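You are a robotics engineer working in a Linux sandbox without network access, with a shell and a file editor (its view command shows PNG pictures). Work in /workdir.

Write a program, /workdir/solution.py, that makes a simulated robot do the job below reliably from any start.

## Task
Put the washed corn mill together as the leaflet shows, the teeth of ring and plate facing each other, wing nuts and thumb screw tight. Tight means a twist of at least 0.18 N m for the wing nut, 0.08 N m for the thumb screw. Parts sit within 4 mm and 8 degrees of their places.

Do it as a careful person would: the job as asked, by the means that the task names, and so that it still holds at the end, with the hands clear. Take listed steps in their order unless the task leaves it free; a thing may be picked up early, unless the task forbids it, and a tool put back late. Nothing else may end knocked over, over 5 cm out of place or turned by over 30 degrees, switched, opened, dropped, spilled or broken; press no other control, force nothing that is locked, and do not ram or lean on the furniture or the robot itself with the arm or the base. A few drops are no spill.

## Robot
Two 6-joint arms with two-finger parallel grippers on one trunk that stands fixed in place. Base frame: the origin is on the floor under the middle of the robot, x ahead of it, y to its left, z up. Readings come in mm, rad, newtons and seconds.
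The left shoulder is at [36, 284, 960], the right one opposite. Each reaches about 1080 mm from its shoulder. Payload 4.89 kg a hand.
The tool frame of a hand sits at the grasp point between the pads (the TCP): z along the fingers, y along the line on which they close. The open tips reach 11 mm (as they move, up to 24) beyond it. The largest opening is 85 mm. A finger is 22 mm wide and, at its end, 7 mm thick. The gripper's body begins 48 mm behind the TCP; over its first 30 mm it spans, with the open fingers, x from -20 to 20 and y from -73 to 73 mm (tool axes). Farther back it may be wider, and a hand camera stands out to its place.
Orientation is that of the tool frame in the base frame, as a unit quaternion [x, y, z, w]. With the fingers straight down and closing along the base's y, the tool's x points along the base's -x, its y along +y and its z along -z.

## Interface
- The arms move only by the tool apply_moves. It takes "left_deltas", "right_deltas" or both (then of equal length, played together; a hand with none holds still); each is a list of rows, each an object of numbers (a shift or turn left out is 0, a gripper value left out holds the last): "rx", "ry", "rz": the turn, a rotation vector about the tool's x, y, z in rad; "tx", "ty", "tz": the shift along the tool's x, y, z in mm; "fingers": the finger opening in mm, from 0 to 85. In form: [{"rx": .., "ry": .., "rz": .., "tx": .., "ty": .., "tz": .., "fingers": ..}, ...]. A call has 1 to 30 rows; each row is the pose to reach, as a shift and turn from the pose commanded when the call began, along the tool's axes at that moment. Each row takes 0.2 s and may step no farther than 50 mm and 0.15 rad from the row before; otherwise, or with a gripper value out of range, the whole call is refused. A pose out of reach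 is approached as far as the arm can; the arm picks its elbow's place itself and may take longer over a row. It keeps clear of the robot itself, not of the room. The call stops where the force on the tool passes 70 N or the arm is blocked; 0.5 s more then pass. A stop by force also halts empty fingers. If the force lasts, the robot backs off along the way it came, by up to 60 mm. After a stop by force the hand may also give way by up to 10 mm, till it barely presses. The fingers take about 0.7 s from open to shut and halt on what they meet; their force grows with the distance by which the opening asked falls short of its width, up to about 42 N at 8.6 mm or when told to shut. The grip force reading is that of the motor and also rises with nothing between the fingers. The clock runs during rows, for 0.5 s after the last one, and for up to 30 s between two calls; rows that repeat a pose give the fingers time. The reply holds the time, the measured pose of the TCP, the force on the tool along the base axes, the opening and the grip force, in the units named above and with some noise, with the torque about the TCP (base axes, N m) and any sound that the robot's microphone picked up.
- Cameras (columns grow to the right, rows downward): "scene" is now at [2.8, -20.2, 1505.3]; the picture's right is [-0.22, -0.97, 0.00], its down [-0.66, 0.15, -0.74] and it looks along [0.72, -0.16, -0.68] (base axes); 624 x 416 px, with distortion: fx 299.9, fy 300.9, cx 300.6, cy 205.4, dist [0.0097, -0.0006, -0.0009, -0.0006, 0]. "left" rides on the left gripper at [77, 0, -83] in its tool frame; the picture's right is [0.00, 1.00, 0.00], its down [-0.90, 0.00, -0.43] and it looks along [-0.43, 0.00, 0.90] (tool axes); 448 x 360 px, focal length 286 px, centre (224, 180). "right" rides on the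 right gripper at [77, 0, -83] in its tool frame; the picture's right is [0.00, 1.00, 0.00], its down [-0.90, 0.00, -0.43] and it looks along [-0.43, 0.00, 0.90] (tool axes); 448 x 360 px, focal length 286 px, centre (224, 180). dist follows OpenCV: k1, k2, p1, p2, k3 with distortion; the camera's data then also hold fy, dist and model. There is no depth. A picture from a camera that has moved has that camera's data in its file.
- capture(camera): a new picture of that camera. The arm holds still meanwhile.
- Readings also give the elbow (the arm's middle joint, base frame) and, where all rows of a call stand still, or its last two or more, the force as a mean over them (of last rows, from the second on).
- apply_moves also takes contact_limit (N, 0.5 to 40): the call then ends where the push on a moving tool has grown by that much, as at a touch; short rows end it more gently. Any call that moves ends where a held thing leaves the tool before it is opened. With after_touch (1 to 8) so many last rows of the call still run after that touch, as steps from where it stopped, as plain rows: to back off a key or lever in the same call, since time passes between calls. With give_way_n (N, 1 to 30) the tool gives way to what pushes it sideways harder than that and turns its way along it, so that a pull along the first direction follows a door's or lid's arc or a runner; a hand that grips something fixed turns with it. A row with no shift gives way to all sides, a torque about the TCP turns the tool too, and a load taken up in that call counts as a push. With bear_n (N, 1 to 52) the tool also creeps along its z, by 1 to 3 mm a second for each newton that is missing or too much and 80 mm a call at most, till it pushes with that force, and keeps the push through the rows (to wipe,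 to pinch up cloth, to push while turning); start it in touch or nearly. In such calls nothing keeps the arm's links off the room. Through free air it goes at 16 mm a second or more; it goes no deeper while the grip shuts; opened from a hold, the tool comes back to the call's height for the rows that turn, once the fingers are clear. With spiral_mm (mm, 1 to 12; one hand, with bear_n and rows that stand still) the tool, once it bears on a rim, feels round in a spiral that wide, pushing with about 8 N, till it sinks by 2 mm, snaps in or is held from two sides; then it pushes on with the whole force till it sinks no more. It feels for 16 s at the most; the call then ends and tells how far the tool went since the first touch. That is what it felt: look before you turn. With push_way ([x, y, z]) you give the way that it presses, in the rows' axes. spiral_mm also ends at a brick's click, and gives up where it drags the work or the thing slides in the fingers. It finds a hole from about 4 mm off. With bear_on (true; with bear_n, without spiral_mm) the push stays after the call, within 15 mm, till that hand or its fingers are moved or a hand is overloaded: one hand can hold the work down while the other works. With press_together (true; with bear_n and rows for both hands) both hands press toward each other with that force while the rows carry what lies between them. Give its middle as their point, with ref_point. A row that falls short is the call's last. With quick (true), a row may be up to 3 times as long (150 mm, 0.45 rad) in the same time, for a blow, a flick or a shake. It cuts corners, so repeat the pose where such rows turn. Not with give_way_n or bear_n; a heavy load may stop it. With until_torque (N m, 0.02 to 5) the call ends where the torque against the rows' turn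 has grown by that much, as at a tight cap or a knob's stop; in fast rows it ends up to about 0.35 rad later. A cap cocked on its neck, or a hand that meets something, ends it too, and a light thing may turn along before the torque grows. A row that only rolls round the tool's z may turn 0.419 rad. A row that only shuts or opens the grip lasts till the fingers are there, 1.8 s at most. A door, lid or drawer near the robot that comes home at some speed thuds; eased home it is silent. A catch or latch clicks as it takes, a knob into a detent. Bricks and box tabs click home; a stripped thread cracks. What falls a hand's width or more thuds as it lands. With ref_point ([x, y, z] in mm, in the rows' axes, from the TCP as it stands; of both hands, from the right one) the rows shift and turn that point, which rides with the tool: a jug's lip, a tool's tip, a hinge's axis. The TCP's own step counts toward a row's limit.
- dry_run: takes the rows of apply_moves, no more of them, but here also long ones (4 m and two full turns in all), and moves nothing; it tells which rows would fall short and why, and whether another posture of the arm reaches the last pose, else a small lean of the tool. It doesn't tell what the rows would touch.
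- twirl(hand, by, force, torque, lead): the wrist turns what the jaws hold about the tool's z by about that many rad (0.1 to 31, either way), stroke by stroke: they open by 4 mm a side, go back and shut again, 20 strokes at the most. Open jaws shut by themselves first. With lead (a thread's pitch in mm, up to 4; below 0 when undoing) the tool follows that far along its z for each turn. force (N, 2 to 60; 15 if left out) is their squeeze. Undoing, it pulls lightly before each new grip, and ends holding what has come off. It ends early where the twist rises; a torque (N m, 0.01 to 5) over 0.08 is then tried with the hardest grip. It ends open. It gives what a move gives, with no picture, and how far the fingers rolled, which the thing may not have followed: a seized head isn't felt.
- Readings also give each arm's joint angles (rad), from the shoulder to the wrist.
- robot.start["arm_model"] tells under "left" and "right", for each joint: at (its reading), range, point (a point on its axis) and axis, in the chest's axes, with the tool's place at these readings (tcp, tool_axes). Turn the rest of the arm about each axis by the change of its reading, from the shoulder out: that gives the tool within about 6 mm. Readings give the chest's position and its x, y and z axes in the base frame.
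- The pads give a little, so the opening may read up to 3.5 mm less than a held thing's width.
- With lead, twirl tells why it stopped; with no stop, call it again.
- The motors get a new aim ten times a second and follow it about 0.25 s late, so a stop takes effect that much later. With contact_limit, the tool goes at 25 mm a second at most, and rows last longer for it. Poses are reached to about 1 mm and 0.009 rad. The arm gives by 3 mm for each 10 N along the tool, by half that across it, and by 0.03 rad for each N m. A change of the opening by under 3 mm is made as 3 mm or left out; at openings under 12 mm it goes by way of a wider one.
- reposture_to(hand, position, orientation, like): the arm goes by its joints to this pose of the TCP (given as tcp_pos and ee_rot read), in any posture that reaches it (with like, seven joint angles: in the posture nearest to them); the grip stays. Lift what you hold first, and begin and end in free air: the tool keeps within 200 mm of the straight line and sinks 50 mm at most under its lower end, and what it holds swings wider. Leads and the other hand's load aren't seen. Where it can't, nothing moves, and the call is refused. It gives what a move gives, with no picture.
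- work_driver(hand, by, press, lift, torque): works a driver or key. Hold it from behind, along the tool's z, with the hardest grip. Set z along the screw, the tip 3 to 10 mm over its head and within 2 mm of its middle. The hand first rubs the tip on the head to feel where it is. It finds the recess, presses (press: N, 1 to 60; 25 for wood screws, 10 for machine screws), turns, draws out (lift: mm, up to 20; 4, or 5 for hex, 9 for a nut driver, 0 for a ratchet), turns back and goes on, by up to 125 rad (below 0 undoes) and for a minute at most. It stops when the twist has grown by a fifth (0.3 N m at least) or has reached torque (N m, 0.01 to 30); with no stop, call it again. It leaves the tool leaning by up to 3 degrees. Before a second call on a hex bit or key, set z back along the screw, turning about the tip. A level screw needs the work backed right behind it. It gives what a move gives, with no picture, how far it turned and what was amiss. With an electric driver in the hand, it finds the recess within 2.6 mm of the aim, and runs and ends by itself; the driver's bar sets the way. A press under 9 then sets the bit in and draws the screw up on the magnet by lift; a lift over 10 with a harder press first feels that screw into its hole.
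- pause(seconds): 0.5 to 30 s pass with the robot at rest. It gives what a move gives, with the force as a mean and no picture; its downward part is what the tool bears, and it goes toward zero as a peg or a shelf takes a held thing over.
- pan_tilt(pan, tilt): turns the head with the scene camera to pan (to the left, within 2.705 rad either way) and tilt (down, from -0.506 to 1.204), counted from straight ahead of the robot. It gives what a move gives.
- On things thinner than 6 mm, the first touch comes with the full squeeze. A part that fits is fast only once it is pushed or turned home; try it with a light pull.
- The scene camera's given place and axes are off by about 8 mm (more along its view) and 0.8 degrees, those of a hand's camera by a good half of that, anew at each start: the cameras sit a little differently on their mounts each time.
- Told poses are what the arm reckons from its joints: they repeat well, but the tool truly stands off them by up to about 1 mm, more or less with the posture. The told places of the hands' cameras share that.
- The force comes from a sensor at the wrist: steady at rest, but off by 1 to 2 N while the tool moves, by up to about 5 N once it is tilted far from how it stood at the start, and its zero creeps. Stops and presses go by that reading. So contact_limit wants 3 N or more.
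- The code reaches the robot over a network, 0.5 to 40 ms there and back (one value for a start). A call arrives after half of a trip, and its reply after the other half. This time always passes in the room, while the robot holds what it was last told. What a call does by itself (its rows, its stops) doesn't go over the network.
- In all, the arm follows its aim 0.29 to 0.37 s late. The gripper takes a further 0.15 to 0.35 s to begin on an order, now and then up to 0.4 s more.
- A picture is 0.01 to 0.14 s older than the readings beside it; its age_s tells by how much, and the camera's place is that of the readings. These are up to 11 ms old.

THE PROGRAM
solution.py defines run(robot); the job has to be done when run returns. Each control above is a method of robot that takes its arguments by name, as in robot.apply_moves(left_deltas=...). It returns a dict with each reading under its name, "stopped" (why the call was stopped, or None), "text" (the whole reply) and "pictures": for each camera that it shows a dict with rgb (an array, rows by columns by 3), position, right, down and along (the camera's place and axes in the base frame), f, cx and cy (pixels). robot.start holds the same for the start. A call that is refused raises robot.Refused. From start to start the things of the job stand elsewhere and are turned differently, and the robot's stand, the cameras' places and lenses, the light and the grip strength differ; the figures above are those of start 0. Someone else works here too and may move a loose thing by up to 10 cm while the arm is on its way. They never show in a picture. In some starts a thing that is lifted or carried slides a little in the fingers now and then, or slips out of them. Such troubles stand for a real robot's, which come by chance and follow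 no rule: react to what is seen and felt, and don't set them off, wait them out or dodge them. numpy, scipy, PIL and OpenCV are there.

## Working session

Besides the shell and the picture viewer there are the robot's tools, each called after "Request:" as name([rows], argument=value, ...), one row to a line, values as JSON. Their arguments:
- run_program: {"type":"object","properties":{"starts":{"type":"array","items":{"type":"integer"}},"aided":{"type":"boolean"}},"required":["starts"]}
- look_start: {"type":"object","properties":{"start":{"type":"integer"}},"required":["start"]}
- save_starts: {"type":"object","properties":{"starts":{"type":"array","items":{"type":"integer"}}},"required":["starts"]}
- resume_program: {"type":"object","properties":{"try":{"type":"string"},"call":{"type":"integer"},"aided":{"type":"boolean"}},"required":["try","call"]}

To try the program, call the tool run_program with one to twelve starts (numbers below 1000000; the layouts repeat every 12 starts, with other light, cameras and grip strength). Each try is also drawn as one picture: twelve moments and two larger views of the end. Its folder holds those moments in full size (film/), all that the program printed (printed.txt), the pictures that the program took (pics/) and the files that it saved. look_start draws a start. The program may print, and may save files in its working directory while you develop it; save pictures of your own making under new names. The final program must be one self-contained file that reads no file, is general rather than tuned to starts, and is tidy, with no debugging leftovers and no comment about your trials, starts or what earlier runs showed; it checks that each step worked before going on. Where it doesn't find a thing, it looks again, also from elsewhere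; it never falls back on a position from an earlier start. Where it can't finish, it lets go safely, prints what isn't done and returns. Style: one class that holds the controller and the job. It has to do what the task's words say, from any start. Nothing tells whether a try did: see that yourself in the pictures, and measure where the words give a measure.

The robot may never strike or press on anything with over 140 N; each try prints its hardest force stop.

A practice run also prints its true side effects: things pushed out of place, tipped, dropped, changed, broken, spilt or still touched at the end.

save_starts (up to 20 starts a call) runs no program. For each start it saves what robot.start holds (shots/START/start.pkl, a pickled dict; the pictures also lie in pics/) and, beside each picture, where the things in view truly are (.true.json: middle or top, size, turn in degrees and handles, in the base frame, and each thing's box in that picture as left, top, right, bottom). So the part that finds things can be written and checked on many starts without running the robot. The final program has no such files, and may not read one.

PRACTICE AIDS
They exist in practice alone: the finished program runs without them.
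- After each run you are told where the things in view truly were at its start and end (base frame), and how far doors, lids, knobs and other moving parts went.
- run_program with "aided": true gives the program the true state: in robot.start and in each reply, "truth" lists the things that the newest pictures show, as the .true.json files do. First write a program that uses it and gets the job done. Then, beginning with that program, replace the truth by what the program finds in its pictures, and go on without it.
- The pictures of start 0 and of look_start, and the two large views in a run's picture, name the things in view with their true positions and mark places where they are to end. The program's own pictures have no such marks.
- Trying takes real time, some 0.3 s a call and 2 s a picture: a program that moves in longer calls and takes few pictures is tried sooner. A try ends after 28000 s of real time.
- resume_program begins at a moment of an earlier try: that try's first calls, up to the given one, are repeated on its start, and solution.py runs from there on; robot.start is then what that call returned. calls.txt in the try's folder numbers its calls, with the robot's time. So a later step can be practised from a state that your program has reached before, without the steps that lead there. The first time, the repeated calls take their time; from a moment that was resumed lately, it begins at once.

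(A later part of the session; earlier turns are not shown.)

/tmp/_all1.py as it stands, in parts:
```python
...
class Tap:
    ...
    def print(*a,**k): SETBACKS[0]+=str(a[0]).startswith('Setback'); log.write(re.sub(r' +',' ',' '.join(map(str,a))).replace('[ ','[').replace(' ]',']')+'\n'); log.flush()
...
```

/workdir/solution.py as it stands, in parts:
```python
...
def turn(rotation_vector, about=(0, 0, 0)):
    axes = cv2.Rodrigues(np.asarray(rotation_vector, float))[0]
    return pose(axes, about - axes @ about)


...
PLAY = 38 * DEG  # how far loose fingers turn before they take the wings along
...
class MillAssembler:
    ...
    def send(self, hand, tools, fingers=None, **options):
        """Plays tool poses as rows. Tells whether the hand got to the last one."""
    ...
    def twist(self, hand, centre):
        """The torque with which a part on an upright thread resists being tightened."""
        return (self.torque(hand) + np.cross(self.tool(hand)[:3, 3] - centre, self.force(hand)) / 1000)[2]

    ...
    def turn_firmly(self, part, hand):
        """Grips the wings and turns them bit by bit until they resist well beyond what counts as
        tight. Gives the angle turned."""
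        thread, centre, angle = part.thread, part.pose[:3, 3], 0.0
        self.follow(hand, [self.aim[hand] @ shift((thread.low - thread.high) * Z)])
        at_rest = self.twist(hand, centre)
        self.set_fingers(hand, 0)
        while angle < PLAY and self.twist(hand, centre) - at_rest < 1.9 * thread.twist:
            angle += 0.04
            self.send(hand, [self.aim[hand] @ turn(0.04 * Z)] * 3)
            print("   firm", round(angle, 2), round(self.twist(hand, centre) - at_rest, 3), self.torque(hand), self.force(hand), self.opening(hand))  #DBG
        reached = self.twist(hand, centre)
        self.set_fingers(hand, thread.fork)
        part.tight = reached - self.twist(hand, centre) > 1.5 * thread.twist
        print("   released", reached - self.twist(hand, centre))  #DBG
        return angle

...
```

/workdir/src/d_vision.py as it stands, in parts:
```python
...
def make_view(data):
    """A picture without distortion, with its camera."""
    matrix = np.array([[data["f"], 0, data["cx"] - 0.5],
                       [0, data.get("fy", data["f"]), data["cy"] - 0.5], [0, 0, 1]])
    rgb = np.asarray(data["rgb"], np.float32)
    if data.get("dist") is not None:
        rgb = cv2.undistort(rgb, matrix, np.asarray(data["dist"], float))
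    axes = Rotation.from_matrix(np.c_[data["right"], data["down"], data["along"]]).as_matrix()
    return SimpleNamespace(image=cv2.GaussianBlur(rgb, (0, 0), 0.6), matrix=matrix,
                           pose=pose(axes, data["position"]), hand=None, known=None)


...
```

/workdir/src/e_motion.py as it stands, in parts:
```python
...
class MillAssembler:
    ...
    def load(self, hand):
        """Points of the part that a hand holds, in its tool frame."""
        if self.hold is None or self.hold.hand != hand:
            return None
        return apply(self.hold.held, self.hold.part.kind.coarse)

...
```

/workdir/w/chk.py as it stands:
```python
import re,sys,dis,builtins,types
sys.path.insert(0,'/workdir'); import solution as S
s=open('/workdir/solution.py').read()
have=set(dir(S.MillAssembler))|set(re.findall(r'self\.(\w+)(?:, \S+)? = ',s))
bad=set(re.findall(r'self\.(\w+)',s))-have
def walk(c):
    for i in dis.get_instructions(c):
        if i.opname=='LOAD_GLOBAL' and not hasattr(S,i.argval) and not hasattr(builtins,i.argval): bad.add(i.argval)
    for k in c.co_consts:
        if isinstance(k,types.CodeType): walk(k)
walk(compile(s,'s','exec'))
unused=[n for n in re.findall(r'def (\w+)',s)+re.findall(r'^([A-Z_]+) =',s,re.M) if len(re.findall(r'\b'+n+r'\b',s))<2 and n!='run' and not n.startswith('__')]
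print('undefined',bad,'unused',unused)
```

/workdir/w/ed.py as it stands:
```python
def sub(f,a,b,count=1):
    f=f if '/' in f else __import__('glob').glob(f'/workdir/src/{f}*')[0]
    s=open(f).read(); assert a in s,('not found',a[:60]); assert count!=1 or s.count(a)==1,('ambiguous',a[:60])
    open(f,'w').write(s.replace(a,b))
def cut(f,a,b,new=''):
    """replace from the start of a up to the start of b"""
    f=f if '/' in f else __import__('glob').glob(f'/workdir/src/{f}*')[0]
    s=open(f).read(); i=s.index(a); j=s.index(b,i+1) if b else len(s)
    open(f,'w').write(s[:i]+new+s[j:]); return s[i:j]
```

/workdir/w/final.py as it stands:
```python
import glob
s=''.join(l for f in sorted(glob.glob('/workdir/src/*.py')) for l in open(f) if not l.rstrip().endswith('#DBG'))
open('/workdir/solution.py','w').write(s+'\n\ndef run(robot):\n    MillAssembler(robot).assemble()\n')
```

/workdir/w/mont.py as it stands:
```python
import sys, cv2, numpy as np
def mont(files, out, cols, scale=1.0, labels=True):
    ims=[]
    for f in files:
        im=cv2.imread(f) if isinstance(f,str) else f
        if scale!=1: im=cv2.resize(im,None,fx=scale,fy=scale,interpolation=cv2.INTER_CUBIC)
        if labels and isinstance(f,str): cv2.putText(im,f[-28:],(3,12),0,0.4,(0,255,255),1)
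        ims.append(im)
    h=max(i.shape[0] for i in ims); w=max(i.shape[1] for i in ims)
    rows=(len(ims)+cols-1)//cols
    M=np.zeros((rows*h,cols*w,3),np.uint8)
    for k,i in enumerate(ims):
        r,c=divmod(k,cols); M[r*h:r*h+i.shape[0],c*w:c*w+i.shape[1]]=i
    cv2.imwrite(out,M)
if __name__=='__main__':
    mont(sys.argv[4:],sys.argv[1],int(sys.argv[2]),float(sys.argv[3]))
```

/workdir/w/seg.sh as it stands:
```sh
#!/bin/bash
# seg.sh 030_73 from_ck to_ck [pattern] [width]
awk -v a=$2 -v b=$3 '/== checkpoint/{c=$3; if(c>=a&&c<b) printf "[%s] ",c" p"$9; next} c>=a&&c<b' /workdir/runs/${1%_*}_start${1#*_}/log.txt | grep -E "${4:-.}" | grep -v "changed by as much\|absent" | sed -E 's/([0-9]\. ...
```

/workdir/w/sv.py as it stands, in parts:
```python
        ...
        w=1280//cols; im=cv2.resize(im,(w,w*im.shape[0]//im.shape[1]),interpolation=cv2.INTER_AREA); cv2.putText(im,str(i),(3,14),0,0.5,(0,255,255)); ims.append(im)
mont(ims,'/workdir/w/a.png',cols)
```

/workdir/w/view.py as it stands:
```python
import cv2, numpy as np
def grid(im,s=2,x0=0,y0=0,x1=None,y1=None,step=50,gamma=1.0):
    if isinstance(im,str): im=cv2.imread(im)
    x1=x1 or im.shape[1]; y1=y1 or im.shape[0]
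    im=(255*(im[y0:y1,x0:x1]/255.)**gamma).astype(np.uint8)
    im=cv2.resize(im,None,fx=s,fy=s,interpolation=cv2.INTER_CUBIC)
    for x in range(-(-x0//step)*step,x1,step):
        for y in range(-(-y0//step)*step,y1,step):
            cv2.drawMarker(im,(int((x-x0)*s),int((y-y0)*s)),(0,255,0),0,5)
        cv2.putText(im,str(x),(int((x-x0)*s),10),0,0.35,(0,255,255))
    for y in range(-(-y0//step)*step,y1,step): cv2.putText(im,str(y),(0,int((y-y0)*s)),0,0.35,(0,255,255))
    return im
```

```bash
cd /workdir && w/seg.sh 035_112 290 700 "closed|lifted|Setback|stopped|plan|chain|in hand|laid|pushed|examined|touch" 200 | head -80
```

```text
examined wing nut 2 0.42 at [-217.7 -75.4 15.3] up [0 1 0.04]
 chain 18 l 9.1 w35 ox5 d4.5 | lean10 az154 s1 c3.4 | lean9 az-5 s1 c3.5 >> l 5.3 w34 ox-8 d7.0 | lean55 az14 s1 c2.5 | lean35 az-135 s1 c5.3 [0, 4, 1]
 touch down 4.6 [-0.7 0.4 2.8]
 closed 35.19 34.9 27.7 [-1.1 2.5 7.6]
 lifted 34.9 [0.1 0.3 -0.7] [0 0.01 -0.04]
[347] apply_moves heard: thud|stopped in row 27 (left hand): the held thing left the tool; the commanded pose is now the measured one
Setback: the wing nut slipped out of the fingers.
examined wing nut 2 0.46 at [-72 218 6.8] up [0.28 0.96 -0.01]
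 chain 9 l 5.5 w34 ox-8 d4.5 | lean39 az60 s1 c3.6 | lean39 az104 s1 c3.6 >> l 5.3 w34 ox-8 d7.0 | lean55 az-75 s1 c2.5 | lean35 az-135 s1 c5.3 [0, 13, 1]
 touch down 4.1 [0.3 1.4 -0.2]
 closed 34 33.6 27.9 [0.4 1.1 0.2]
 lifted 33.6 [0 1 -0.4] [-0.08 -0.04 0.01]
 in hand 0.66 0.66 [-0.12 -1.01 -0.05] [0.43 -0.04 0.56] at [-41.1 289.4 29.4] up [0.28 0.96 0]
 laid [-0.17 -0.12 -0.06] [0.4 0.1 0.3]
examined wing nut 2 0.49 at [-39.9 289 6.7] up [0.29 0.96 -0.01]
 plan l 5.4 w34 ox-8 d7.0 | lean50 az-74 s1 c2.2 | lean40 az-135 s1 c5.3
 touch down 2.8 [-0.5 0.6 1]
 closed 34 33.2 28.3 [-0.9 0.6 1.4]
 lifted 33.2 [-0.7 0.8 -0.4] [-0.03 -0.02 -0.06]
[394] apply_moves heard: thud|stopped in row 21 (left hand): the held thing left the tool; the commanded pose is now the measured one
Setback: the wing nut slipped out of the fingers.
examined wing nut 2 0.5 at [-100.7 -6.9 6.8] up [-0.32 0.95 -0.03]
examined wing nut 2 0.55 at [-100.7 -6.8 6.5] up [-0.32 0.95 -0.04]
 chain 13 l 5.5 w34 ox-8 d4.5 | lean37 az-100 s1 c3.5 | lean39 az104 s1 c3.6 >> l 5.3 w34 ox-8 d7.0 | lean54 az-75 s1 c2.5 | lean35 az-135 s1 c5.3 [0, 13, 1]
 touch down 4.0 [0 0.7 3.3]
 closed 34 33.6 27.2 [-1.9 -2.8 8.6]
 lifted 33.6 [-0.5 0.3 -0.1] [-0.01 0 -0.05]
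[429] apply_moves stopped in row 7 (left hand): the held thing left the tool; the commanded pose is now the measured one
Setback: the wing nut slipped out of the fingers.
examined wing nut 2 0.6 at [-128.6 -87.8 6.4] up [0.3 0.95 0.03]
 chain 19 l 7.1 w34 ox0 d4.5 | lean7 az119 s1 c3.7 | lean4 az-165 s1 c3.6 >> l 5.3 w34 ox-8 d7.0 | lean54 az14 s1 c2.5 | lean35 az-135 s1 c5.3 [0, 4, 1]
 touch down 4.7 [0.5 0.8 0.7]
 closed 34 33.6 27.5 [0.1 0.8 4.9]
 lifted 33.6 [0.4 0.9 -1.1] [-0.11 0.05 -0.04]
[452] apply_moves stopped in row 13 (left hand): the held thing left the tool; the commanded pose is now the measured one
Setback: the wing nut slipped out of the fingers.
examined wing nut 2 0.54 at [-109.4 114.5 5.8] up [0.28 0.96 -0.03]
examined cup 2 0.47 at [-120.8 151 16.5] up [0 0.01 1]
 chain 1 l 0.9 w60 ox0 d11.0 | lean0 az-106 s1 c6.0 | lean0 az134 s1 c6.0 [0, 2]
 closed 60 59.6 27.6 [-0.3 1 0.1]
 lifted 59.6 [0.1 1.1 -1.2] [-0.13 0.03 -0.04]
 in hand 0.47 0.47 [0.14 -1.26 0.03] [0.29 0.35 0.48] at [-102.6 200.6 35.5] up [-0.01 0 1]
 laid [0.07 -0.35 0.35] [0.3 1.2 0.7]
examined cup 2 0.49 at [-99.6 199.3 16.5] up [0.01 0.02 1]
examined wing nut 2 0.56 at [-109.5 113.6 7.2] up [0.28 0.96 0.01]
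 chain 16 l 6.7 w34 ox-8 d4.5 | lean35 az-153 s-1 c1.9 | lean35 az-45 s1 c3.6 >> l 5.2 w34 ox-8 d7.0 | lean59 az134 s1 c2.9 | lean30 az179 s1 c5.7 [0, 8, 1]
Setback: the cup seems to have been moved.
examined cup 2 0.48 at [-99.9 199.7 16.5] up [0 0 1]
examined wing nut 2 0.46 at [-109.5 114 6.7] up [0.28 0.96 0.03]
 chain 16 l 7.1 w34 ox0 d4.5 | lean6 az-153 s1 c3.6 | lean4 az-45 s1 c3.6 >> l 5.2 w34 ox-8 d7.0 | lean59 az134 s1 c2.9 | lean30 az179 s1 c5.7 [0, 8, 1]
 touch down 5.1 [0.2 1 2.4]
 closed 34 33.6 27.7 [-0.1 0.5 4.1]
 lifted 33.6 [0 1.5 -0.6] [-0.15 0.01 -0.06]
[519] apply_moves stopped in row 9 (left hand): the held thing left the tool; the commanded pose is now the measured one
Setback: the wing nut slipped out of the fingers.
examined wing nut 2 0.53 at [-143.9 35.8 6.5] up [0.29 0.96 -0.01]
 chain 17 l 8.7 w20 ox6 d4.5 | lean10 az-116 s1 c3.7 | lean9 az-135 s1 c3.6 >> l 5.2 w34 ox-8 d7.0 | lean59 az134 s1 c2.9 | lean30 az179 s1 c5.7 [0, 8, 1]
 touch down 4.0 [0.4 1.3 0]
 closed 20.6 20.4 27.4 [0.2 1.3 0.2]
 lifted 20.4 [0.6 1.4 -0.3] [-0.15 0.12 -0.04]
 in hand 0.59 0.59 [0.12 -0.36 -0.15] [-0.86 0.22 3.11] at [-121.5 -89.5 29.5] up [0.3 0.95 0.01]
 laid [-0.24 0.07 -0.24] [0.4 1.6 0.8]
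examined wing nut 2 0.58 at [-120 -89.3 7] up [0.3 0.95 -0.06]
 plan l 5.5 w34 ox-8 d7.0 | lean58 az130 s1 c2.6 | lean35 az-135 s1 c5.3
 touch down 3.3 [0.1 0.3 -0.1]
 closed 34 33.2 27.6 [0.4 0.7 0.1]
 lifted 33.2 [0.6 0.1 -1.1] [-0.02 -0.06 -0.07]
[568] apply_moves heard: thud|stopped in row 20 (left hand): the held thing left the tool; the commanded pose is now the measured one
Setback: the wing nut slipped out of the fingers.
examined wing nut 2 0.55 at [-146.4 33.3 12.1] up [-0.64 -0.27 0.72]
examined wing nut 2 0.58 at [-146 33 12.5] up [-0.64 -0.26 0.72]
 chain 2 l 9.0 w3 ox4 d4.5 | lean34 az-114 s1 c5.8 | lean9 az14 s1 c6.0 >> l 1.4 w34 ox0 d7.0 | lean0 az-75 s1 c6.0 | lean0 az151 s1 c6.0 [0, 25, 1]
 closed 3.6 4.0 24.9 [-0.3 1.7 0.8]
 lifted 4.0 [-0.1 1 -0.3] [-0.07 0.01 -0.07]
 in hand 0.55 0.55 [0.05 -0.56 0.09] [0.87 -0.11 -1.2] at [-121.9 -90.3 27.6] up [0 0.01 1]
 laid [0.34 0.02 -0.2] [0.5 2.6 1]
examined wing nut 2 0.53 at [-120 -90.3 9.9] up [-0.01 0 1]
 plan l 1.4 w34 ox0 d7.0 | lean0 az159 s1 c6.0 | lean0 az151 s1 c6.0
 closed 34 34.0 27.5 [0.2 2.3 0.8]
 lifted 34.0 [0.4 2.2 -0.7] [-0.26 0.07 -0.04]
```

```bash
cd /workdir && grep -B8 -A14 "released 0.0[0-9]" runs/035_start110/log.txt | cut -c1-150; cat w/nuts.py
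```

```text
 firm 0.4 -0.01 [-0.02 0.06 -0.06] [-0.2 0. -1.1] 4.4
 firm 0.44 0.01 [0.09 0.08 -0.04] [0. -0.7 -0.5] 4.4
 firm 0.48 0.0 [-0.07 0.12 -0.05] [0.5 0.5 -0.6] 4.4
 firm 0.52 -0.0 [0.06 0.02 -0.05] [-0.4 -0.3 -0.1] 4.4
 firm 0.56 0.0 [0.06 0.09 -0.05] [0.1 -0.3 -0.2] 4.4
 firm 0.6 -0.019 [0. 0.21 -0.07] [0.8 0. -0.7] 4.4
 firm 0.64 -0.01 [-0.01 0.13 -0.06] [0.3 0. 0.] 4.4
 firm 0.68 -0.01 [0.01 0.13 -0.06] [0.5 -0.2 -0.4] 4.4
 released 0.010105878785555335
 stroke 5.1 116 0 [0. 0.3 -0.2] [-0.05 0.09 -0.03] 18.4
 stroke 4.9 0 0 [-0.5 -0.4 0.5] [0.05 0.01 -0.06] 18.4
 stroke 4.4 0 0 [-0.1 -0.2 -1.] [-0.03 0.09 -0.05] 18.4
 stroke 3.9 0 0 [0.3 -1.3 -0.9] [0.17 0.13 -0.06] 18.4
 stroke 3.4 0 0 [0.6 -0.4 -0.6] [0.07 0.18 -0.05] 18.4
 stroke 2.9 0 0 [0.6 -0.5 0.2] [0.06 0.15 -0.04] 18.4
 stroke 2.4 0 0 [0.4 -0.3 -0.4] [0.04 0.16 -0.04] 18.4
 stroke 1.9 0 0 [0.4 -0.2 -1.] [0.07 0.16 -0.06] 18.4
 stroke 1.4 0 0 [1.1 -0.7 -0.5] [0.12 0.24 -0.06] 18.4
 stroke 0.9 0 0 [0.5 1.1 0.1] [-0.14 0.15 -0.05] 18.4
 stroke 0.4 0 0 [0.3 -0.2 0.1] [0.04 0.08 -0.02] 18.8
[685] apply_moves stopped in row 7 (right hand): the torque grew by the amount asked; the commanded pose is now the measured one
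 stroke 0.0 0 177 [-0.7 -0.5 -0.7] [0.05 -0.03 -0.07] 18.0
 firm 0.04 0.08 [0.12 0.15 0.03] [0.5 -0.9 -0.1] 4.4
import re,glob,sys,numpy as np
for f in sorted(sum([glob.glob(f'runs/{p}*/log.txt') for p in sys.argv[1].split(',')],[])):
    name=None; L=open(f).read().split('\n')
    for i,l in enumerate(L):
        m=re.match(r'examined ([a-z ]+) \d',l)
        if m: name=m[1]
        if re.match(r' (plan|chain)',l): pl=re.search(r'w\d+ ox\S+ d\S+ \| lean\d+ az\S+ s\S+ c\S+',l); pl=pl and re.sub(r'az\S+ s\S+ |\| ','',pl[0])
        if l.startswith(' pre-grasp') and name==sys.argv[2]:
            up=re.search(r'at \[([^]]*)\] up \[([^]]*)\]',l); at=np.array(up[1].split(),float); up=np.array(up[2].split(),float); rest=' '.join(L[i+1:i+7]).split('== check')[0]
            if abs(up[0])<float(sys.argv[3]): continue
            td=re.search(r'touch down (\S+)',rest); cl=re.search(r'closed \S+ (\S+) \S+ (\[[^]]*\])',rest); li=re.search(r'lifted (\S+)',rest)
            print(f[5:16].replace('start',''),pl,'z%.0f'%at[2],up[0],up[2],'td',td and td[1],'|',cl and cl[1]+' '+cl[2].split()[-1],li and li[1])
```

```bash
cd /workdir && grep -B7 "released 0.45" runs/035_start107/log.txt | cut -c1-150; for d in runs/02[6-9]* runs/03*; do grep released $d/log.txt 2>/dev/null | awk '{printf "%.2f ", $2}'; echo -n "| "; done; echo; grep -l crack runs/*/log.txt; grep -h "heard" runs/*/log.txt | sed 's/.*heard: //; s/|.*//' | sort | uniq -c
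```

```text
 firm 0.08 0.039 [-0.03 -0.17 0.05] [-0.9 0.3 0.6] 4.3
 firm 0.12 0.089 [-0.09 -0.1 0.1] [-0.7 0.6 -0.2] 4.3
 firm 0.16 0.12 [-0.06 -0.17 0.13] [-1.4 0.3 0.1] 4.3
 firm 0.2 0.129 [-0.06 -0.1 0.14] [-0.7 0.5 0.] 4.3
 firm 0.24 0.14 [-0.01 -0.14 0.15] [-1.1 0. -0.2] 4.3
 firm 0.28 0.14 [-0.04 -0.17 0.15] [-1.1 0.3 0.2] 4.3
 firm 0.32 0.45 [-0.02 -0.2 0.46] [-1.3 -0.1 0.2] 4.9
 released 0.45053411639696345
0.31 0.37 0.00 0.31 | 0.37 0.36 0.27 | | | | | 0.33 | | | 0.34 | 0.37 0.34 | 0.36 0.35 0.02 0.13 | | | | | | | | 0.34 0.36 0.19 | | 0.34 0.36 0.26 | | 0.39 0.35 | 0.46 | 0.34 0.00 0.13 | | 0.37 | | 0.35 0.38 0.23 | 0.37 0.36 0.15 | 0.35 0.35 0.02 0.16 | | 0.37 0.38 0.03 0.01 0.51 | 0.34 | 0.37 | 0.39 0.01 0.01 0.37 | 0.35 0.22 | | 0.37 0.36 0.15 | 0.36 0.36 0.23 | | 0.33 0.40 0.34 | 0.38 0.37 0.48 | 0.37 0.35 0.43 | 0.32 0.37 0.39 | 0.45 0.35 0.50 | 0.38 0.36 0.13 | 0.38 0.35 0.36 | 0.34 0.37 0.45 | 0.36 0.38 0.15 | 0.35 0.35 0.19 | 0.36 0.36 0.01 0.18 | 0.41 0.34 0.24 | 0.36 0.38 0.24 | 
     75 thud
      3 thud, thud
      1 thud, thud, thud
```

```bash
cd /workdir && cat > /tmp/tq.py <<'EOF'
import glob,re
for f in sorted(glob.glob('runs/03[1345]*/log.txt')):
    seq=[];op=0
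    for l in open(f):
        if l.startswith(' firm'):
            p=l.split(); seq.append(float(p[2])); op=float(p[-1])
        if l.startswith(' released'):
            r=float(l.split()[1])
            if r>0.05: print(f[5:17].replace('start',''),'%.1f'%op,' '.join('%d'%round(100*x) for x in seq),'| %.2f'%r)
            seq=[]
EOF
python /tmp/tq.py | awk '{a[$1]=$0; if(n[$1]++<1 && NR%2) b[$1]=$0} END{for(k in a) print "S",a[k]; for(k in b) print "N",b[k]}' | sort
```

```text
N 031_84/ 5.6 14 19 21 23 26 32 34 37 | 0.35
N 031_86/ 5.3 20 24 26 31 34 36 | 0.35
N 033_100 4.4 20 20 18 30 25 37 | 0.37
N 033_103 5.3 13 19 19 25 26 31 34 | 0.33
N 034_105 4.3 16 19 23 28 31 34 37 | 0.37
N 034_114 5.2 8 12 16 18 25 26 27 30 34 38 | 0.45
N 034_116 4.8 18 26 24 26 33 34 39 | 0.38
N 035_108 5.7 12 16 17 22 21 28 30 34 | 0.36
N 035_110 4.4 16 18 24 27 31 29 37 | 0.36
N 035_112 4.4 17 20 24 30 26 31 35 | 0.36
S 031_84/ 4.3 7 9 10 12 11 19 | 0.23
S 031_85/ 4.8 -3 5 11 16 | 0.15
S 031_86/ 4.4 13 13 13 16 | 0.16
S 031_88/ 4.8 8 10 11 14 15 15 14 52 | 0.51
S 033_100 4.4 2 4 12 15 16 | 0.15
S 033_101 4.4 8 9 10 12 12 14 14 21 | 0.23
S 033_103 4.8 2 11 12 13 14 13 33 | 0.34
S 033_104 4.8 1 2 10 13 14 15 15 15 48 | 0.48
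S 034_105 4.7 3 12 12 13 13 14 42 | 0.43
S 034_106 4.8 11 13 14 14 14 38 | 0.39
S 034_114 4.8 -1 2 11 14 15 15 50 | 0.50
S 034_115 4.4 2 10 10 11 15 13 13 16 | 0.13
S 034_116 4.8 -2 2 10 13 13 14 14 37 | 0.36
S 035_107 4.9 0 4 9 12 13 14 14 45 | 0.45
S 035_108 4.3 11 11 11 11 15 14 16 | 0.15
S 035_109 4.8 -3 4 8 10 11 13 15 17 | 0.19
S 035_110 4.4 8 9 8 11 14 15 16 | 0.18
S 035_111 4.6 6 6 8 9 11 11 13 14 15 15 26 | 0.24
S 035_112 4.4 11 13 13 14 13 23 | 0.24
```

```bash
cd /workdir && cat > /tmp/e4.py <<'EOF'
exec(open('/workdir/w/ed.py').read())
sub('i_','''        while angle < PLAY and self.twist(hand, centre) - at_rest < 1.9 * thread.twist:
            angle += 0.04
            self.send(hand, [self.aim[hand] @ turn(0.04 * Z)] * 3)
''','''        while angle < PLAY and (twist := self.twist(hand, centre) - at_rest) < 1.9 * thread.twist:
            bit = 0.04 if twist < 1.3 * thread.twist else 0.02
            angle += bit
            self.send(hand, [self.aim[hand] @ turn(bit * Z)] * 3)
''')
EOF
python /tmp/e4.py; python w/final.py && python w/chk.py && grep -c DBG solution.py; grep -n "open(\|pickle\|truth\|traceback" solution.py; sed -n '/def turn_firmly/,/return angle/p' solution.py; tail -62 solution.py
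```

```text
undefined set() unused []
0
    def turn_firmly(self, part, hand):
        """Grips the wings and turns them bit by bit until they resist well beyond what counts as
        tight. Gives the angle turned."""
        thread, centre, angle = part.thread, part.pose[:3, 3], 0.0
        self.follow(hand, [self.aim[hand] @ shift((thread.low - thread.high) * Z)])
        at_rest = self.twist(hand, centre)
        self.set_fingers(hand, 0)
        while angle < PLAY and (twist := self.twist(hand, centre) - at_rest) < 1.9 * thread.twist:
            bit = 0.04 if twist < 1.3 * thread.twist else 0.02
            angle += bit
            self.send(hand, [self.aim[hand] @ turn(bit * Z)] * 3)
        reached = self.twist(hand, centre)
        self.set_fingers(hand, thread.fork)
        part.tight = reached - self.twist(hand, centre) > 1.5 * thread.twist
        return angle
            self.inspect(part)
        if part.fitted:
            if not part.tight:
                self.tighten(part)
                self.doubted.append(part)
            return
        for loose in self.in_the_way(part):
            self.put_aside(loose)
        if not self.is_near_seat(part):
            self.examine(part)
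            if self.is_near_seat(part):
                return
        self.bring(part)

    def undone(self):
        return [part for part in self.parts if not (part.fitted and part.tight)]

    def step(self, part):
        """Clears up after the last step, then settles a doubt or else gets on with a part."""
        self.recover()
        if self.doubted:
            self.locate(self.doubted.pop(0))
        else:
            self.advance(part)

    def attempt(self, action, *arguments):
        """Does something and tells whether it went through. No error may leave the robot holding a part."""
        try:
            action(*arguments)
        except Exception as error:
            print(f"Setback: {error}.")
            return False
        return True

    def work(self):
        """Goes through the leaflet. A part is left behind only when it is seen to be in place."""
        while self.doubted or self.undone():
            part = (self.doubted or self.undone())[0]
            part.steps += 1
            if part.steps > PATIENCE:
                raise Setback(f"the {part.kind.name} could not be fitted")
            self.attempt(self.step, part)

    def withdraw(self):
        """Leaves the hands empty and clear of the work."""
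        self.recover()
        for hand in self.hands:
            self.fold_away(hand)

    def assemble(self):
        """Does the whole job, or as much of it as can be done."""
        if self.attempt(self.get_bearings) or self.attempt(self.get_bearings):
            self.attempt(self.work)
        for _ in range(4):
            if self.attempt(self.withdraw):
                break
        names = [part.kind.name for part in self.undone()]
        print("Not done: " + ", ".join(names) if names else "The mill is put together.")


def run(robot):
    MillAssembler(robot).assemble()
```

```bash
cd /workdir && cp solution.py w/final_v1.py
```

```text
(no output)
```

Request:
run_program(starts=[500004,300001,700010,123459,888892,240005])

```text
start 500004: the program ran to its end; ended at 2273 s after 959 calls; force stops 0; side effects: none; picture: runs/036_start500004/film.png
truly, at the start (base frame, mm): feed auger middle [774.0, 169.0, 756.0], turned 88.0 degrees; grinding ring middle [673.0, -9.0, 777.0], turned -90.0 degrees; grinding plate middle [889.0, 70.0, 754.0], turned 106.0 degrees; brass collar middle [649.0, -161.0, 759.0], turned -79.0 degrees; yoke middle [863.0, 186.0, 758.0], turned 142.0 degrees; nylon spacer middle [1014.0, -107.0, 753.0], turned 3.0 degrees; crank middle [925.0, -359.0, 830.0], turned -90.0 degrees; hopper middle [777.0, -514.0, 778.0], turned -175.0 degrees; wooden hopper lid middle [864.0, -239.0, 757.0], turned 17.0 degrees; small enamel cup middle [769.0, -6.0, 757.0], turned -33.0 degrees; wing nut middle [716.0, -281.0, 747.0], turned -5.0 degrees; wing nut middle [872.0, -399.0, 747.0], turned 33.0 degrees; thumb screw middle [937.0, -430.0, 746.0], turned 126.0 degrees
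truly, at the end (base frame, mm): grinding ring middle [880.0, -26.0, 890.0], turned -90.0 degrees; grinding plate middle [880.0, -12.0, 889.0], turned -90.0 degrees; brass collar middle [880.0, 5.0, 889.0], turned -90.0 degrees; yoke middle [879.0, 41.0, 884.0], turned -90.0 degrees; nylon spacer middle [880.0, -141.0, 889.0], turned -90.0 degrees; crank middle [879.0, -186.0, 845.0], turned -92.0 degrees; hopper middle [879.0, -76.0, 954.0], turned -11.0 degrees; wooden hopper lid middle [879.0, -76.0, 1002.0], turned -22.0 degrees; small enamel cup middle [881.0, -9.0, 769.0], turned -106.0 degrees; wing nut middle [932.0, 28.0, 886.0], turned -25.0 degrees; wing nut middle [828.0, 28.0, 886.0], turned 88.0 degrees; thumb screw middle [880.0, -158.0, 919.0], turned 63.0 degrees
Setback: the auger seems to have been moved.
Setback: the crank seems to have been moved.
Setback: the yoke slipped out of the fingers.
Setback: the yoke slipped out of the fingers.
The mill is put together.

start 300001: the program ran to its end; ended at 1956 s after 799 calls; force stops 0; side effects: none; picture: runs/036_start300001/film.png
truly, at the start (base frame, mm): feed auger middle [676.0, 335.0, 764.0], turned -90.0 degrees; grinding ring middle [673.0, 191.0, 777.0], turned -90.0 degrees; grinding plate middle [653.0, -95.0, 757.0], turned -3.0 degrees; brass collar middle [744.0, 16.0, 751.0], turned -14.0 degrees; yoke middle [882.0, 390.0, 758.0], turned 117.0 degrees; nylon spacer middle [746.0, 368.0, 753.0], turned -175.0 degrees; crank middle [925.0, -159.0, 830.0], turned -90.0 degrees; hopper middle [833.0, -215.0, 778.0], turned -96.0 degrees; wooden hopper lid middle [935.0, 0.0, 757.0], turned 108.0 degrees; small enamel cup middle [774.0, 251.0, 757.0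], turned -86.0 degrees; wing nut middle [745.0, 166.0, 747.0], turned -64.0 degrees; wing nut middle [632.0, -242.0, 747.0], turned 172.0 degrees; thumb screw middle [730.0, -123.0, 746.0], turned 42.0 degrees
truly, at the end (base frame, mm): grinding ring middle [880.0, 174.0, 889.0], turned -90.0 degrees; grinding plate middle [880.0, 188.0, 888.0], turned -90.0 degrees; brass collar middle [880.0, 205.0, 888.0], turned -90.0 degrees; yoke middle [881.0, 241.0, 884.0], turned -90.0 degrees; crank middle [882.0, 13.0, 845.0], turned -91.0 degrees; hopper middle [880.0, 125.0, 954.0], turned 10.0 degrees; wooden hopper lid middle [881.0, 125.0, 1002.0], turned 92.0 degrees; small enamel cup middle [880.0, 191.0, 769.0], turned 34.0 degrees; wing nut middle [828.0, 228.0, 886.0], turned 53.0 degrees; wing nut middle [932.0, 228.0, 886.0], turned -8.0 degrees; thumb screw middle [879.0, 42.0, 919.0], turned -92.0 degrees
Setback: the wing nut slipped out of the fingers.
The mill is put together.

start 700010: the program ran to its end; ended at 1917 s after 828 calls; force stops 0; side effects: none; picture: runs/036_start700010/film.png
truly, at the start (base frame, mm): feed auger middle [676.0, -65.0, 764.0], turned -90.0 degrees; grinding ring middle [673.0, -209.0, 777.0], turned -90.0 degrees; grinding plate middle [713.0, -331.0, 756.0], turned 180.0 degrees; brass collar middle [749.0, -146.0, 751.0], turned 13.0 degrees; yoke middle [877.0, -26.0, 758.0], turned 124.0 degrees; nylon spacer middle [790.0, -207.0, 753.0], turned -160.0 degrees; crank middle [925.0, -559.0, 830.0], turned -90.0 degrees; hopper middle [767.0, -593.0, 778.0], turned -107.0 degrees; wooden hopper lid middle [856.0, -445.0, 757.0], turned -90.0 degrees; small enamel cup middle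 [740.0, -37.0, 757.0], turned -14.0 degrees; wing nut middle [939.0, -462.0, 747.0], turned 86.0 degrees; wing nut middle [942.0, -422.0, 747.0], turned -168.0 degrees; thumb screw middle [870.0, -588.0, 746.0], turned 46.0 degrees
truly, at the end (base frame, mm): grinding ring middle [880.0, -226.0, 889.0], turned -90.0 degrees; grinding plate middle [880.0, -212.0, 888.0], turned -89.0 degrees; brass collar middle [880.0, -195.0, 888.0], turned -90.0 degrees; yoke middle [880.0, -158.0, 884.0], turned -90.0 degrees; nylon spacer middle [880.0, -341.0, 889.0], turned -90.0 degrees; crank middle [880.0, -387.0, 845.0], turned -90.0 degrees; hopper middle [880.0, -275.0, 954.0], turned -34.0 degrees; wooden hopper lid middle [880.0, -275.0, 1002.0], turned -74.0 degrees; small enamel cup middle [880.0, -211.0, 769.0], turned -18.0 degrees; wing nut middle [932.0, -172.0, 886.0], turned 169.0 degrees; wing nut middle [828.0, -172.0, 886.0], turned -128.0 degrees; thumb screw middle [879.0, -358.0, 919.0], turned 95.0 degrees
Setback: the yoke slipped out of the fingers.
Setback: the wing nut slipped out of the fingers.
Setback: the wing nut slipped out of the fingers.
The mill is put together.

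start 123459: the program ran to its end; ended at 2319 s after 940 calls; force stops 0; side effects: none; picture: runs/036_start123459/film.png
truly, at the start (base frame, mm): feed auger middle [704.0, -54.0, 764.0], turned 175.0 degrees; grinding ring middle [673.0, -109.0, 777.0], turned -90.0 degrees; grinding plate middle [673.0, 70.0, 776.0], turned -173.0 degrees; brass collar middle [604.0, 39.0, 750.0], turned -58.0 degrees; yoke middle [780.0, 121.0, 758.0], turned 54.0 degrees; nylon spacer middle [628.0, -222.0, 753.0], turned 106.0 degrees; crank middle [925.0, -459.0, 830.0], turned -90.0 degrees; hopper middle [741.0, -451.0, 778.0], turned 108.0 degrees; wooden hopper lid middle [868.0, -310.0, 757.0], turned 180.0 degrees; small enamel cup middle [947.0, -19.0, 757.0], turned -98.0 degrees; wing nut middle [617.0, -167.0, 747.0], turned -133.0 degrees; wing nut middle [722.0, -217.0, 747.0], turned 128.0 degrees; thumb screw middle [839.0, -545.0, 746.0], turned -50.0 degrees
truly, at the end (base frame, mm): grinding ring middle [880.0, -126.0, 889.0], turned -90.0 degrees; grinding plate middle [880.0, -112.0, 888.0], turned -91.0 degrees; brass collar middle [880.0, -94.0, 888.0], turned -90.0 degrees; yoke middle [879.0, -58.0, 884.0], turned -90.0 degrees; crank middle [880.0, -287.0, 845.0], turned -89.0 degrees; hopper middle [879.0, -175.0, 954.0], turned -133.0 degrees; wooden hopper lid middle [880.0, -174.0, 1002.0], turned 32.0 degrees; small enamel cup middle [881.0, -109.0, 769.0], turned -52.0 degrees; wing nut middle [932.0, -72.0, 886.0], turned 31.0 degrees; wing nut middle [828.0, -72.0, 886.0], turned -129.0 degrees; thumb screw middle [880.0, -258.0, 919.0], turned 91.0 degrees
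Setback: the plate seems to have been moved.
Setback: the spacer slipped out of the fingers.
Setback: there is no way to take hold of the spacer.
Setback: there is no way to take hold of the spacer.
Setback: there is no way to take hold of the spacer.
The mill is put together.

start 888892: the program ran to its end; ended at 1664 s after 763 calls; force stops 0; side effects: none; picture: runs/036_start888892/film.png
truly, at the start (base frame, mm): feed auger middle [351.0, 564.0, 764.0], turned -49.0 degrees; grinding ring middle [517.0, 435.0, 777.0], turned -45.0 degrees; grinding plate middle [639.0, 337.0, 759.0], turned -50.0 degrees; brass collar middle [548.0, 528.0, 751.0], turned -11.0 degrees; yoke middle [611.0, 724.0, 758.0], turned 85.0 degrees; nylon spacer middle [865.0, 213.0, 753.0], turned 70.0 degrees; crank middle [943.0, 365.0, 830.0], turned -45.0 degrees; hopper middle [841.0, 491.0, 778.0], turned -54.0 degrees; wooden hopper lid middle [760.0, 364.0, 757.0], turned -89.0 degrees; small enamel cup middle [488.0, 587.0, 757.0], turned -35.0 degrees; wing nut middle [647.0, 419.0, 747.0], turned -52.0 degrees; wing nut middle [578.0, 359.0, 755.0], turned -96.0 degrees; thumb screw middle [794.0, 122.0, 746.0], turned -51.0 degrees
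truly, at the end (base frame, mm): feed auger middle [714.0, 531.0, 889.0], turned -45.0 degrees; grinding ring middle [676.0, 568.0, 889.0], turned -45.0 degrees; grinding plate middle [666.0, 578.0, 888.0], turned -45.0 degrees; brass collar middle [654.0, 590.0, 888.0], turned -45.0 degrees; yoke middle [629.0, 617.0, 884.0], turned -45.0 degrees; nylon spacer middle [757.0, 487.0, 889.0], turned 135.0 degrees; crank middle [790.0, 454.0, 845.0], turned -46.0 degrees; hopper middle [711.0, 535.0, 954.0], turned 34.0 degrees; wooden hopper lid middle [711.0, 534.0, 1002.0], turned -18.0 degrees; small enamel cup middle [665.0, 580.0, 769.0], turned 117.0 degrees; wing nut middle [674.0, 644.0, 886.0], turned -54.0 degrees; wing nut middle [601.0, 570.0, 886.0], turned 135.0 degrees; thumb screw middle [770.0, 475.0, 919.0], turned 141.0 degrees
The mill is put together.

start 240005: the program ran to its end; ended at 2128 s after 915 calls; force stops 0; side effects: none; picture: runs/036_start240005/film.png
truly, at the start (base frame, mm): feed auger middle [676.0, 135.0, 764.0], turned -90.0 degrees; grinding ring middle [673.0, -9.0, 777.0], turned -90.0 degrees; grinding plate middle [995.0, -241.0, 749.0], turned 51.0 degrees; brass collar middle [626.0, 25.0, 751.0], turned -15.0 degrees; yoke middle [893.0, 220.0, 758.0], turned 59.0 degrees; nylon spacer middle [981.0, -335.0, 753.0], turned 22.0 degrees; crank middle [925.0, -359.0, 830.0], turned -90.0 degrees; hopper middle [767.0, -426.0, 778.0], turned -166.0 degrees; wooden hopper lid middle [766.0, -220.0, 757.0], turned 71.0 degrees; small enamel cup middle [795.0, 105.0, 757.0], turned 13.0 degrees; wing nut middle [619.0, -139.0, 747.0], turned -90.0 degrees; wing nut middle [628.0, -300.0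, 747.0], turned 44.0 degrees; thumb screw middle [679.0, -94.0, 757.0], turned 29.0 degrees
truly, at the end (base frame, mm): grinding ring middle [880.0, -27.0, 889.0], turned -90.0 degrees; grinding plate middle [880.0, -13.0, 888.0], turned -90.0 degrees; brass collar middle [880.0, 4.0, 888.0], turned -90.0 degrees; yoke middle [880.0, 41.0, 884.0], turned -90.0 degrees; nylon spacer middle [880.0, -141.0, 889.0], turned -90.0 degrees; crank middle [880.0, -188.0, 845.0], turned -90.0 degrees; hopper middle [880.0, -76.0, 954.0], turned -2.0 degrees; wooden hopper lid middle [879.0, -75.0, 1002.0], turned -152.0 degrees; small enamel cup middle [880.0, -10.0, 769.0], turned -47.0 degrees; wing nut middle [932.0, 28.0, 886.0], turned 99.0 degrees; wing nut middle [828.0, 28.0, 886.0], turned 89.0 degrees; thumb screw middle [880.0, -158.0, 919.0], turned 91.0 degrees
Setback: the lid is no longer where it was.
The mill is put together.
```

```bash
cd /workdir; cmp solution.py w/final_v1.py; d=runs/036_start123459; ls $d; ls $d/pics | wc -l; ls $d/pics | head -6; head -5 $d/calls.txt | cut -c1-200; grep -n "left the tool" $d/calls.txt | cut -c1-200; cat $d/printed.txt | tail
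```

```text
calls.txt
film
film.png
pics
printed.txt
solution.py
414
000_left.json
000_left.png
000_right.json
000_right.png
000_scene.json
000_scene.png
1 3.3 s apply_moves
2 4.1 s apply_moves
3 6.4 s apply_moves
4 7.2 s apply_moves
5 8.3 s pan_tilt
Setback: the plate seems to have been moved.
Setback: the spacer slipped out of the fingers.
Setback: there is no way to take hold of the spacer.
Setback: there is no way to take hold of the spacer.
Setback: there is no way to take hold of the spacer.
The mill is put together.
```

```bash
cd /workdir && cat > w/at.py <<'EOF'
# at.py RUN x y z [n] : last n hand pictures that show a base-frame point from near by -> w/a.png
import sys,glob,json,numpy as np,cv2
def crops(run,p,n,half=45):
    out=[]
    for f in sorted(glob.glob(f'/workdir/runs/{run}/pics/*.json'),key=lambda f:int(f.split('/')[-1].split('_')[0])):
        d=json.load(open(f)); v=np.array([d['right'],d['down'],d['along']])@(np.array(p)-d['position'])
        if not 100<v[2]<330: continue
        u=v[:2]/v[2]*d['f']+(d['cx'],d['cy'])
        if 30<u[0]<418 and 30<u[1]<260:
            im=cv2.getRectSubPix(cv2.imread(f[:-4]+'png'),(2*half,2*half),tuple(map(float,u)))
            im=cv2.resize((255*(im/255.)**.7).astype(np.uint8),(225,225),interpolation=cv2.INTER_CUBIC)
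            cv2.putText(im,f.split('/')[-1][:-5],(3,14),0,.45,(0,255,255)); out.append(im)
    out=out[-n:]
    return out+[0*out[0]]*(n-len(out))
if __name__=='__main__':
    cv2.imwrite('/workdir/w/a.png',np.hstack(crops(sys.argv[1],list(map(float,sys.argv[2:5])),5)))
EOF
python - <<'EOF'
import sys; sys.path.insert(0,'/workdir/w')
from at import *
a=crops('036_start123459',(880,-241,889),15)[:5]; b=crops('036_start300001',(880,59,889),15)[:5]
cv2.imwrite('/workdir/w/a.png',np.vstack([np.hstack(a),np.hstack(b)]))
EOF
```

```text
(no output)
```

View /workdir/w/a.png

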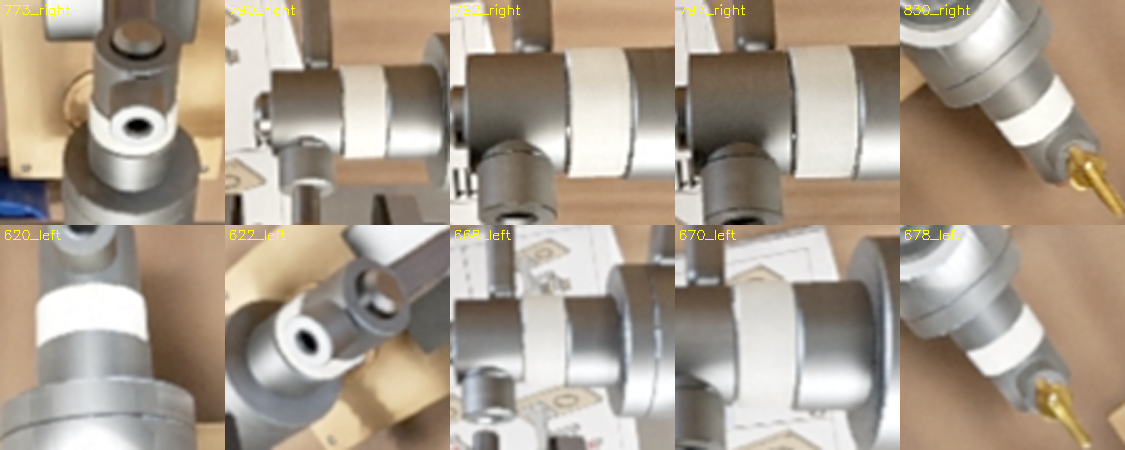

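```bash
cd /workdir && python - <<'EOF'
import glob,json,numpy as np
run='036_start123459'
for f in sorted(glob.glob(f'/workdir/runs/{run}/pics/*.json'),key=lambda f:int(f.split('/')[-1].split('_')[0])):
    n=int(f.split('/')[-1].split('_')[0])
    if 540<n<730:
        d=json.load(open(f)); p=np.array(d['position']); a=np.cos(.1)*np.array(d['along'])-np.sin(.1)*np.array(d['down'])
        print(f.split('/')[-1][:-5],(p+235*a-(880,-130.5,740)).round().astype(int),end='; ')
EOF
```

```text
584_right [-52  59 144]; 586_right [-53  60 145]; 588_right [ 236 -125   67]; 590_right [  51 -221   76]; 592_right [ 50 129  76]; 594_right [  51 -430   75]; 597_right [-14  60 125]; 599_right [-69  21 127]; 601_right [-73 -53 128]; 604_right [  -8 -105  120]; 606_right [-181  -89   75]; 610_left [ 49 302  76]; 613_right [-253  -92   14]; 615_right [-253  -91   14]; 619_right [-227  -70    5]; 621_right [-226  -70  -70]; 633_right [   0 -111  149]; 635_right [   0 -110  149]; 637_right [  60 -187   76]; 639_right [  49 -220   75]; 641_right [ 137 -269   14]; 643_right [ 137 -267   14]; 645_right [-51  58 146]; 647_right [-52  59 146]; 649_right [ 136 -268   13]; 651_right [ 137 -268   14]; 654_right [ 137 -268   14]; 657_right [ 138 -269   14]; 659_right [ 137 -268   13]; 661_right [ 138 -269   14]; 665_right [ 137 -269   14]; 667_right [ 137 -269   14]; 670_right [ 134 -271   18]; 672_right [ 151 -270  -71]; 680_right [-107  192  -83]; 687_left [-101  198   20]; 689_left [-101  198   20]; 694_right [-110  209  -17]; 696_right [-112  210  -75]; 703_right [  44 -177   43]; 705_right [   0 -178   30]; 713_right [   1 -110  151]; 715_right [   1 -110  151]; 717_right [ -12 -181   18]; 719_right [ -12 -180   17]; 723_right [ -11 -145   -3]; 725_right [ -11 -144  -61]; 
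```

```bash
cd /workdir && cat w/mc.py; sed -n 1,200p w/off.py | grep -n "^def " ; cat w/p4.py; python - <<'EOF'
import cv2,numpy as np
d='/workdir/runs/036_start123459/pics/'
cv2.imwrite('/workdir/w/a.png',np.hstack([cv2.imread(d+f'{n}_right.png') for n in (641,643,672)]))
EOF
```

```text
# Monte Carlo of planning from dropped poses: mc.py first last [v]
exec(open('/workdir/w/p1.py').read().split("if __name__")[0])
import builtins
V=len(sys.argv)>2
def print(*a,**k):
    if V: builtins.print(*a,**k,flush=True)
def case(seed):
    R=np.random.default_rng(seed); k=R.choice([0,2,3,4,5,6,7,8,9,10,11]); i=seed%13; m=world(k)
    for p in m.parts[:i]: p.pose=m.seat_of(p)[0]; p.fitted=True
    p=m.parts[i]; m.map_obstacles(p); a,b=apply(p.pose,p.kind.shape.middle),m.seat_of(p)[0][:3,3]+m.seat_of(p)[1]*p.clear
    while True:
        s=a+(b-a)*min(R.uniform(0,1.4),1)+R.normal(size=3)*50; s[2]=750; l=apply(inverse(m.bench),s)
        W=resting(p.kind,p.kind.rests[R.integers(len(p.kind.rests))],R.uniform(0,7),s,m.bench); P=apply(W,p.kind.coarse)
        hi=P[P[:,2]>floor_under(m.bench,P)+2.5]; L=apply(inverse(m.bench),P)
        if L[:,0].min()>-285 and L[:,1].max()<362 and L[:,1].min()>-530 and m.cloud.query(hi)[0].min()>1.6 and m.room_distance(hi).min()>0: break
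    p.pose=W; return m,p,'%d L%d %s at %s up %s'%(seed,k,p.kind.name[:5],l[:2].round(),W[2,:3].round(1))
if __name__=='__main__':
  for seed in eval('['+sys.argv[1]+']'):
    m,p,txt=case(seed); t=time.time(); o=[]; seat=False
    def aside(q):
        m.map_obstacles(q); pl,_=m.plan_move(q,True); o.append('aside %s %s'%(q.kind.name,pl and 'ok'))
        if pl: q.pose=pl.put.pose
    for q in m.in_the_way(p): aside(q)
    for hop in range(8):
        m.map_obstacles(p); pl,seat=m.plan_move(p,False)
        if pl is None:
            try:
                q=m.hindrance(p)
                if q: aside(q); continue
                m.map_obstacles(p); u=m.plan_push(p); u.slide=(u.way_out[0]-u.way_in[-1])[:3,3]; p.pose=set_on_floor(p.kind,shift(u.slide)@p.pose,m.bench); o.append('push%s'%(u.slide@m.bench[:3,:2]).round())
                if p.kind.name=='lid' and p.pose[2,2]<-.99: p.pose=resting(p.kind,p.kind.rests[2],np.arctan2(u.slide[1],u.slide[0])+np.pi,p.pose[:3,3],m.bench)
                continue
            except Setback as e: o.append('NO HOLD'); break
        o.append('%.0f/w%d'%(pl.cost,pl.take.grasp.grip.width))
        if seat: break
        p.pose=pl.put.pose; o[-1]+='%s'%p.pose[2,:3].round(1)
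    builtins.print('ok  ' if seat else 'FAIL',txt,*o,'%.0fs'%(time.time()-t),flush=True)
8:def load_run(d):
23:def draw(v,items,s=3,crop=None,size=None,blockers=(),gamma=1):
36:def set_mount(V,M):
39:def tune(build,P,pairs,steps=(1,0.5,0.25),keys=None,spread=0.8):
57:def ortho(v,T,plane_axis,val,ur,vr,s=4):
69:def bundle(build,P,groups,spreads=(2,1.5,1,0.7,0.7),keys=None,pd=2.0,mounts=False,verbose=True):
103:def cal_run(r):
105:def face_on(v,p,half,s,up=Z,gamma=0.8):
108:def truth_of(v,name,near=None):
111:def bench_of(s):
114:def all_truth(V):
125:def from_ck(run,n):
129:def views_of(run,a,b):
140:def drops_of(pat):
146:def crop_at(v,p,r,size=210):
149:def jpg_views(run):
exec(open('/workdir/w/p1.py').read().split("if __name__")[0])
import builtins
V=len(sys.argv)>2
def print(*a,**k):
    if V: builtins.print(*a,**k,flush=True)
# p4.py 3,8:4,6:5 [v]
for a in sys.argv[1].split(','):
    k,*only=map(int,a.split(':')); m=world(k)
    for i,p in enumerate(m.parts):
        if not only or i in only:
            t=time.time(); o=[]
            def aside(q):
                m.map_obstacles(q); pl,_=m.plan_move(q,True); o.append('aside %s %s'%(q.kind.name,tellp(pl)))
                if pl: q.pose=pl.put.pose
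            for q in m.in_the_way(p): aside(q)
            for hop in range(5):
                m.map_obstacles(p); pl,seat=m.plan_move(p,False)
                if pl is None:
                    try: aside(m.hindrance(p)); continue
                    except Setback as e: o.append(str(e)); break
                if seat: o.append(tellp(pl)); break
                p.pose=pl.put.pose; o.append('VIA '+tellp(pl)+' up%s'%p.pose[2,:3].round(1))
            if len(o)>1 or pl is None or pl.cost>8 or V: builtins.print(k,i,p.kind.name[:5],' >> '.join(o),'%.0fs'%(time.time()-t),flush=True)
        p.pose=m.seat_of(p)[0]; p.fitted=True
```

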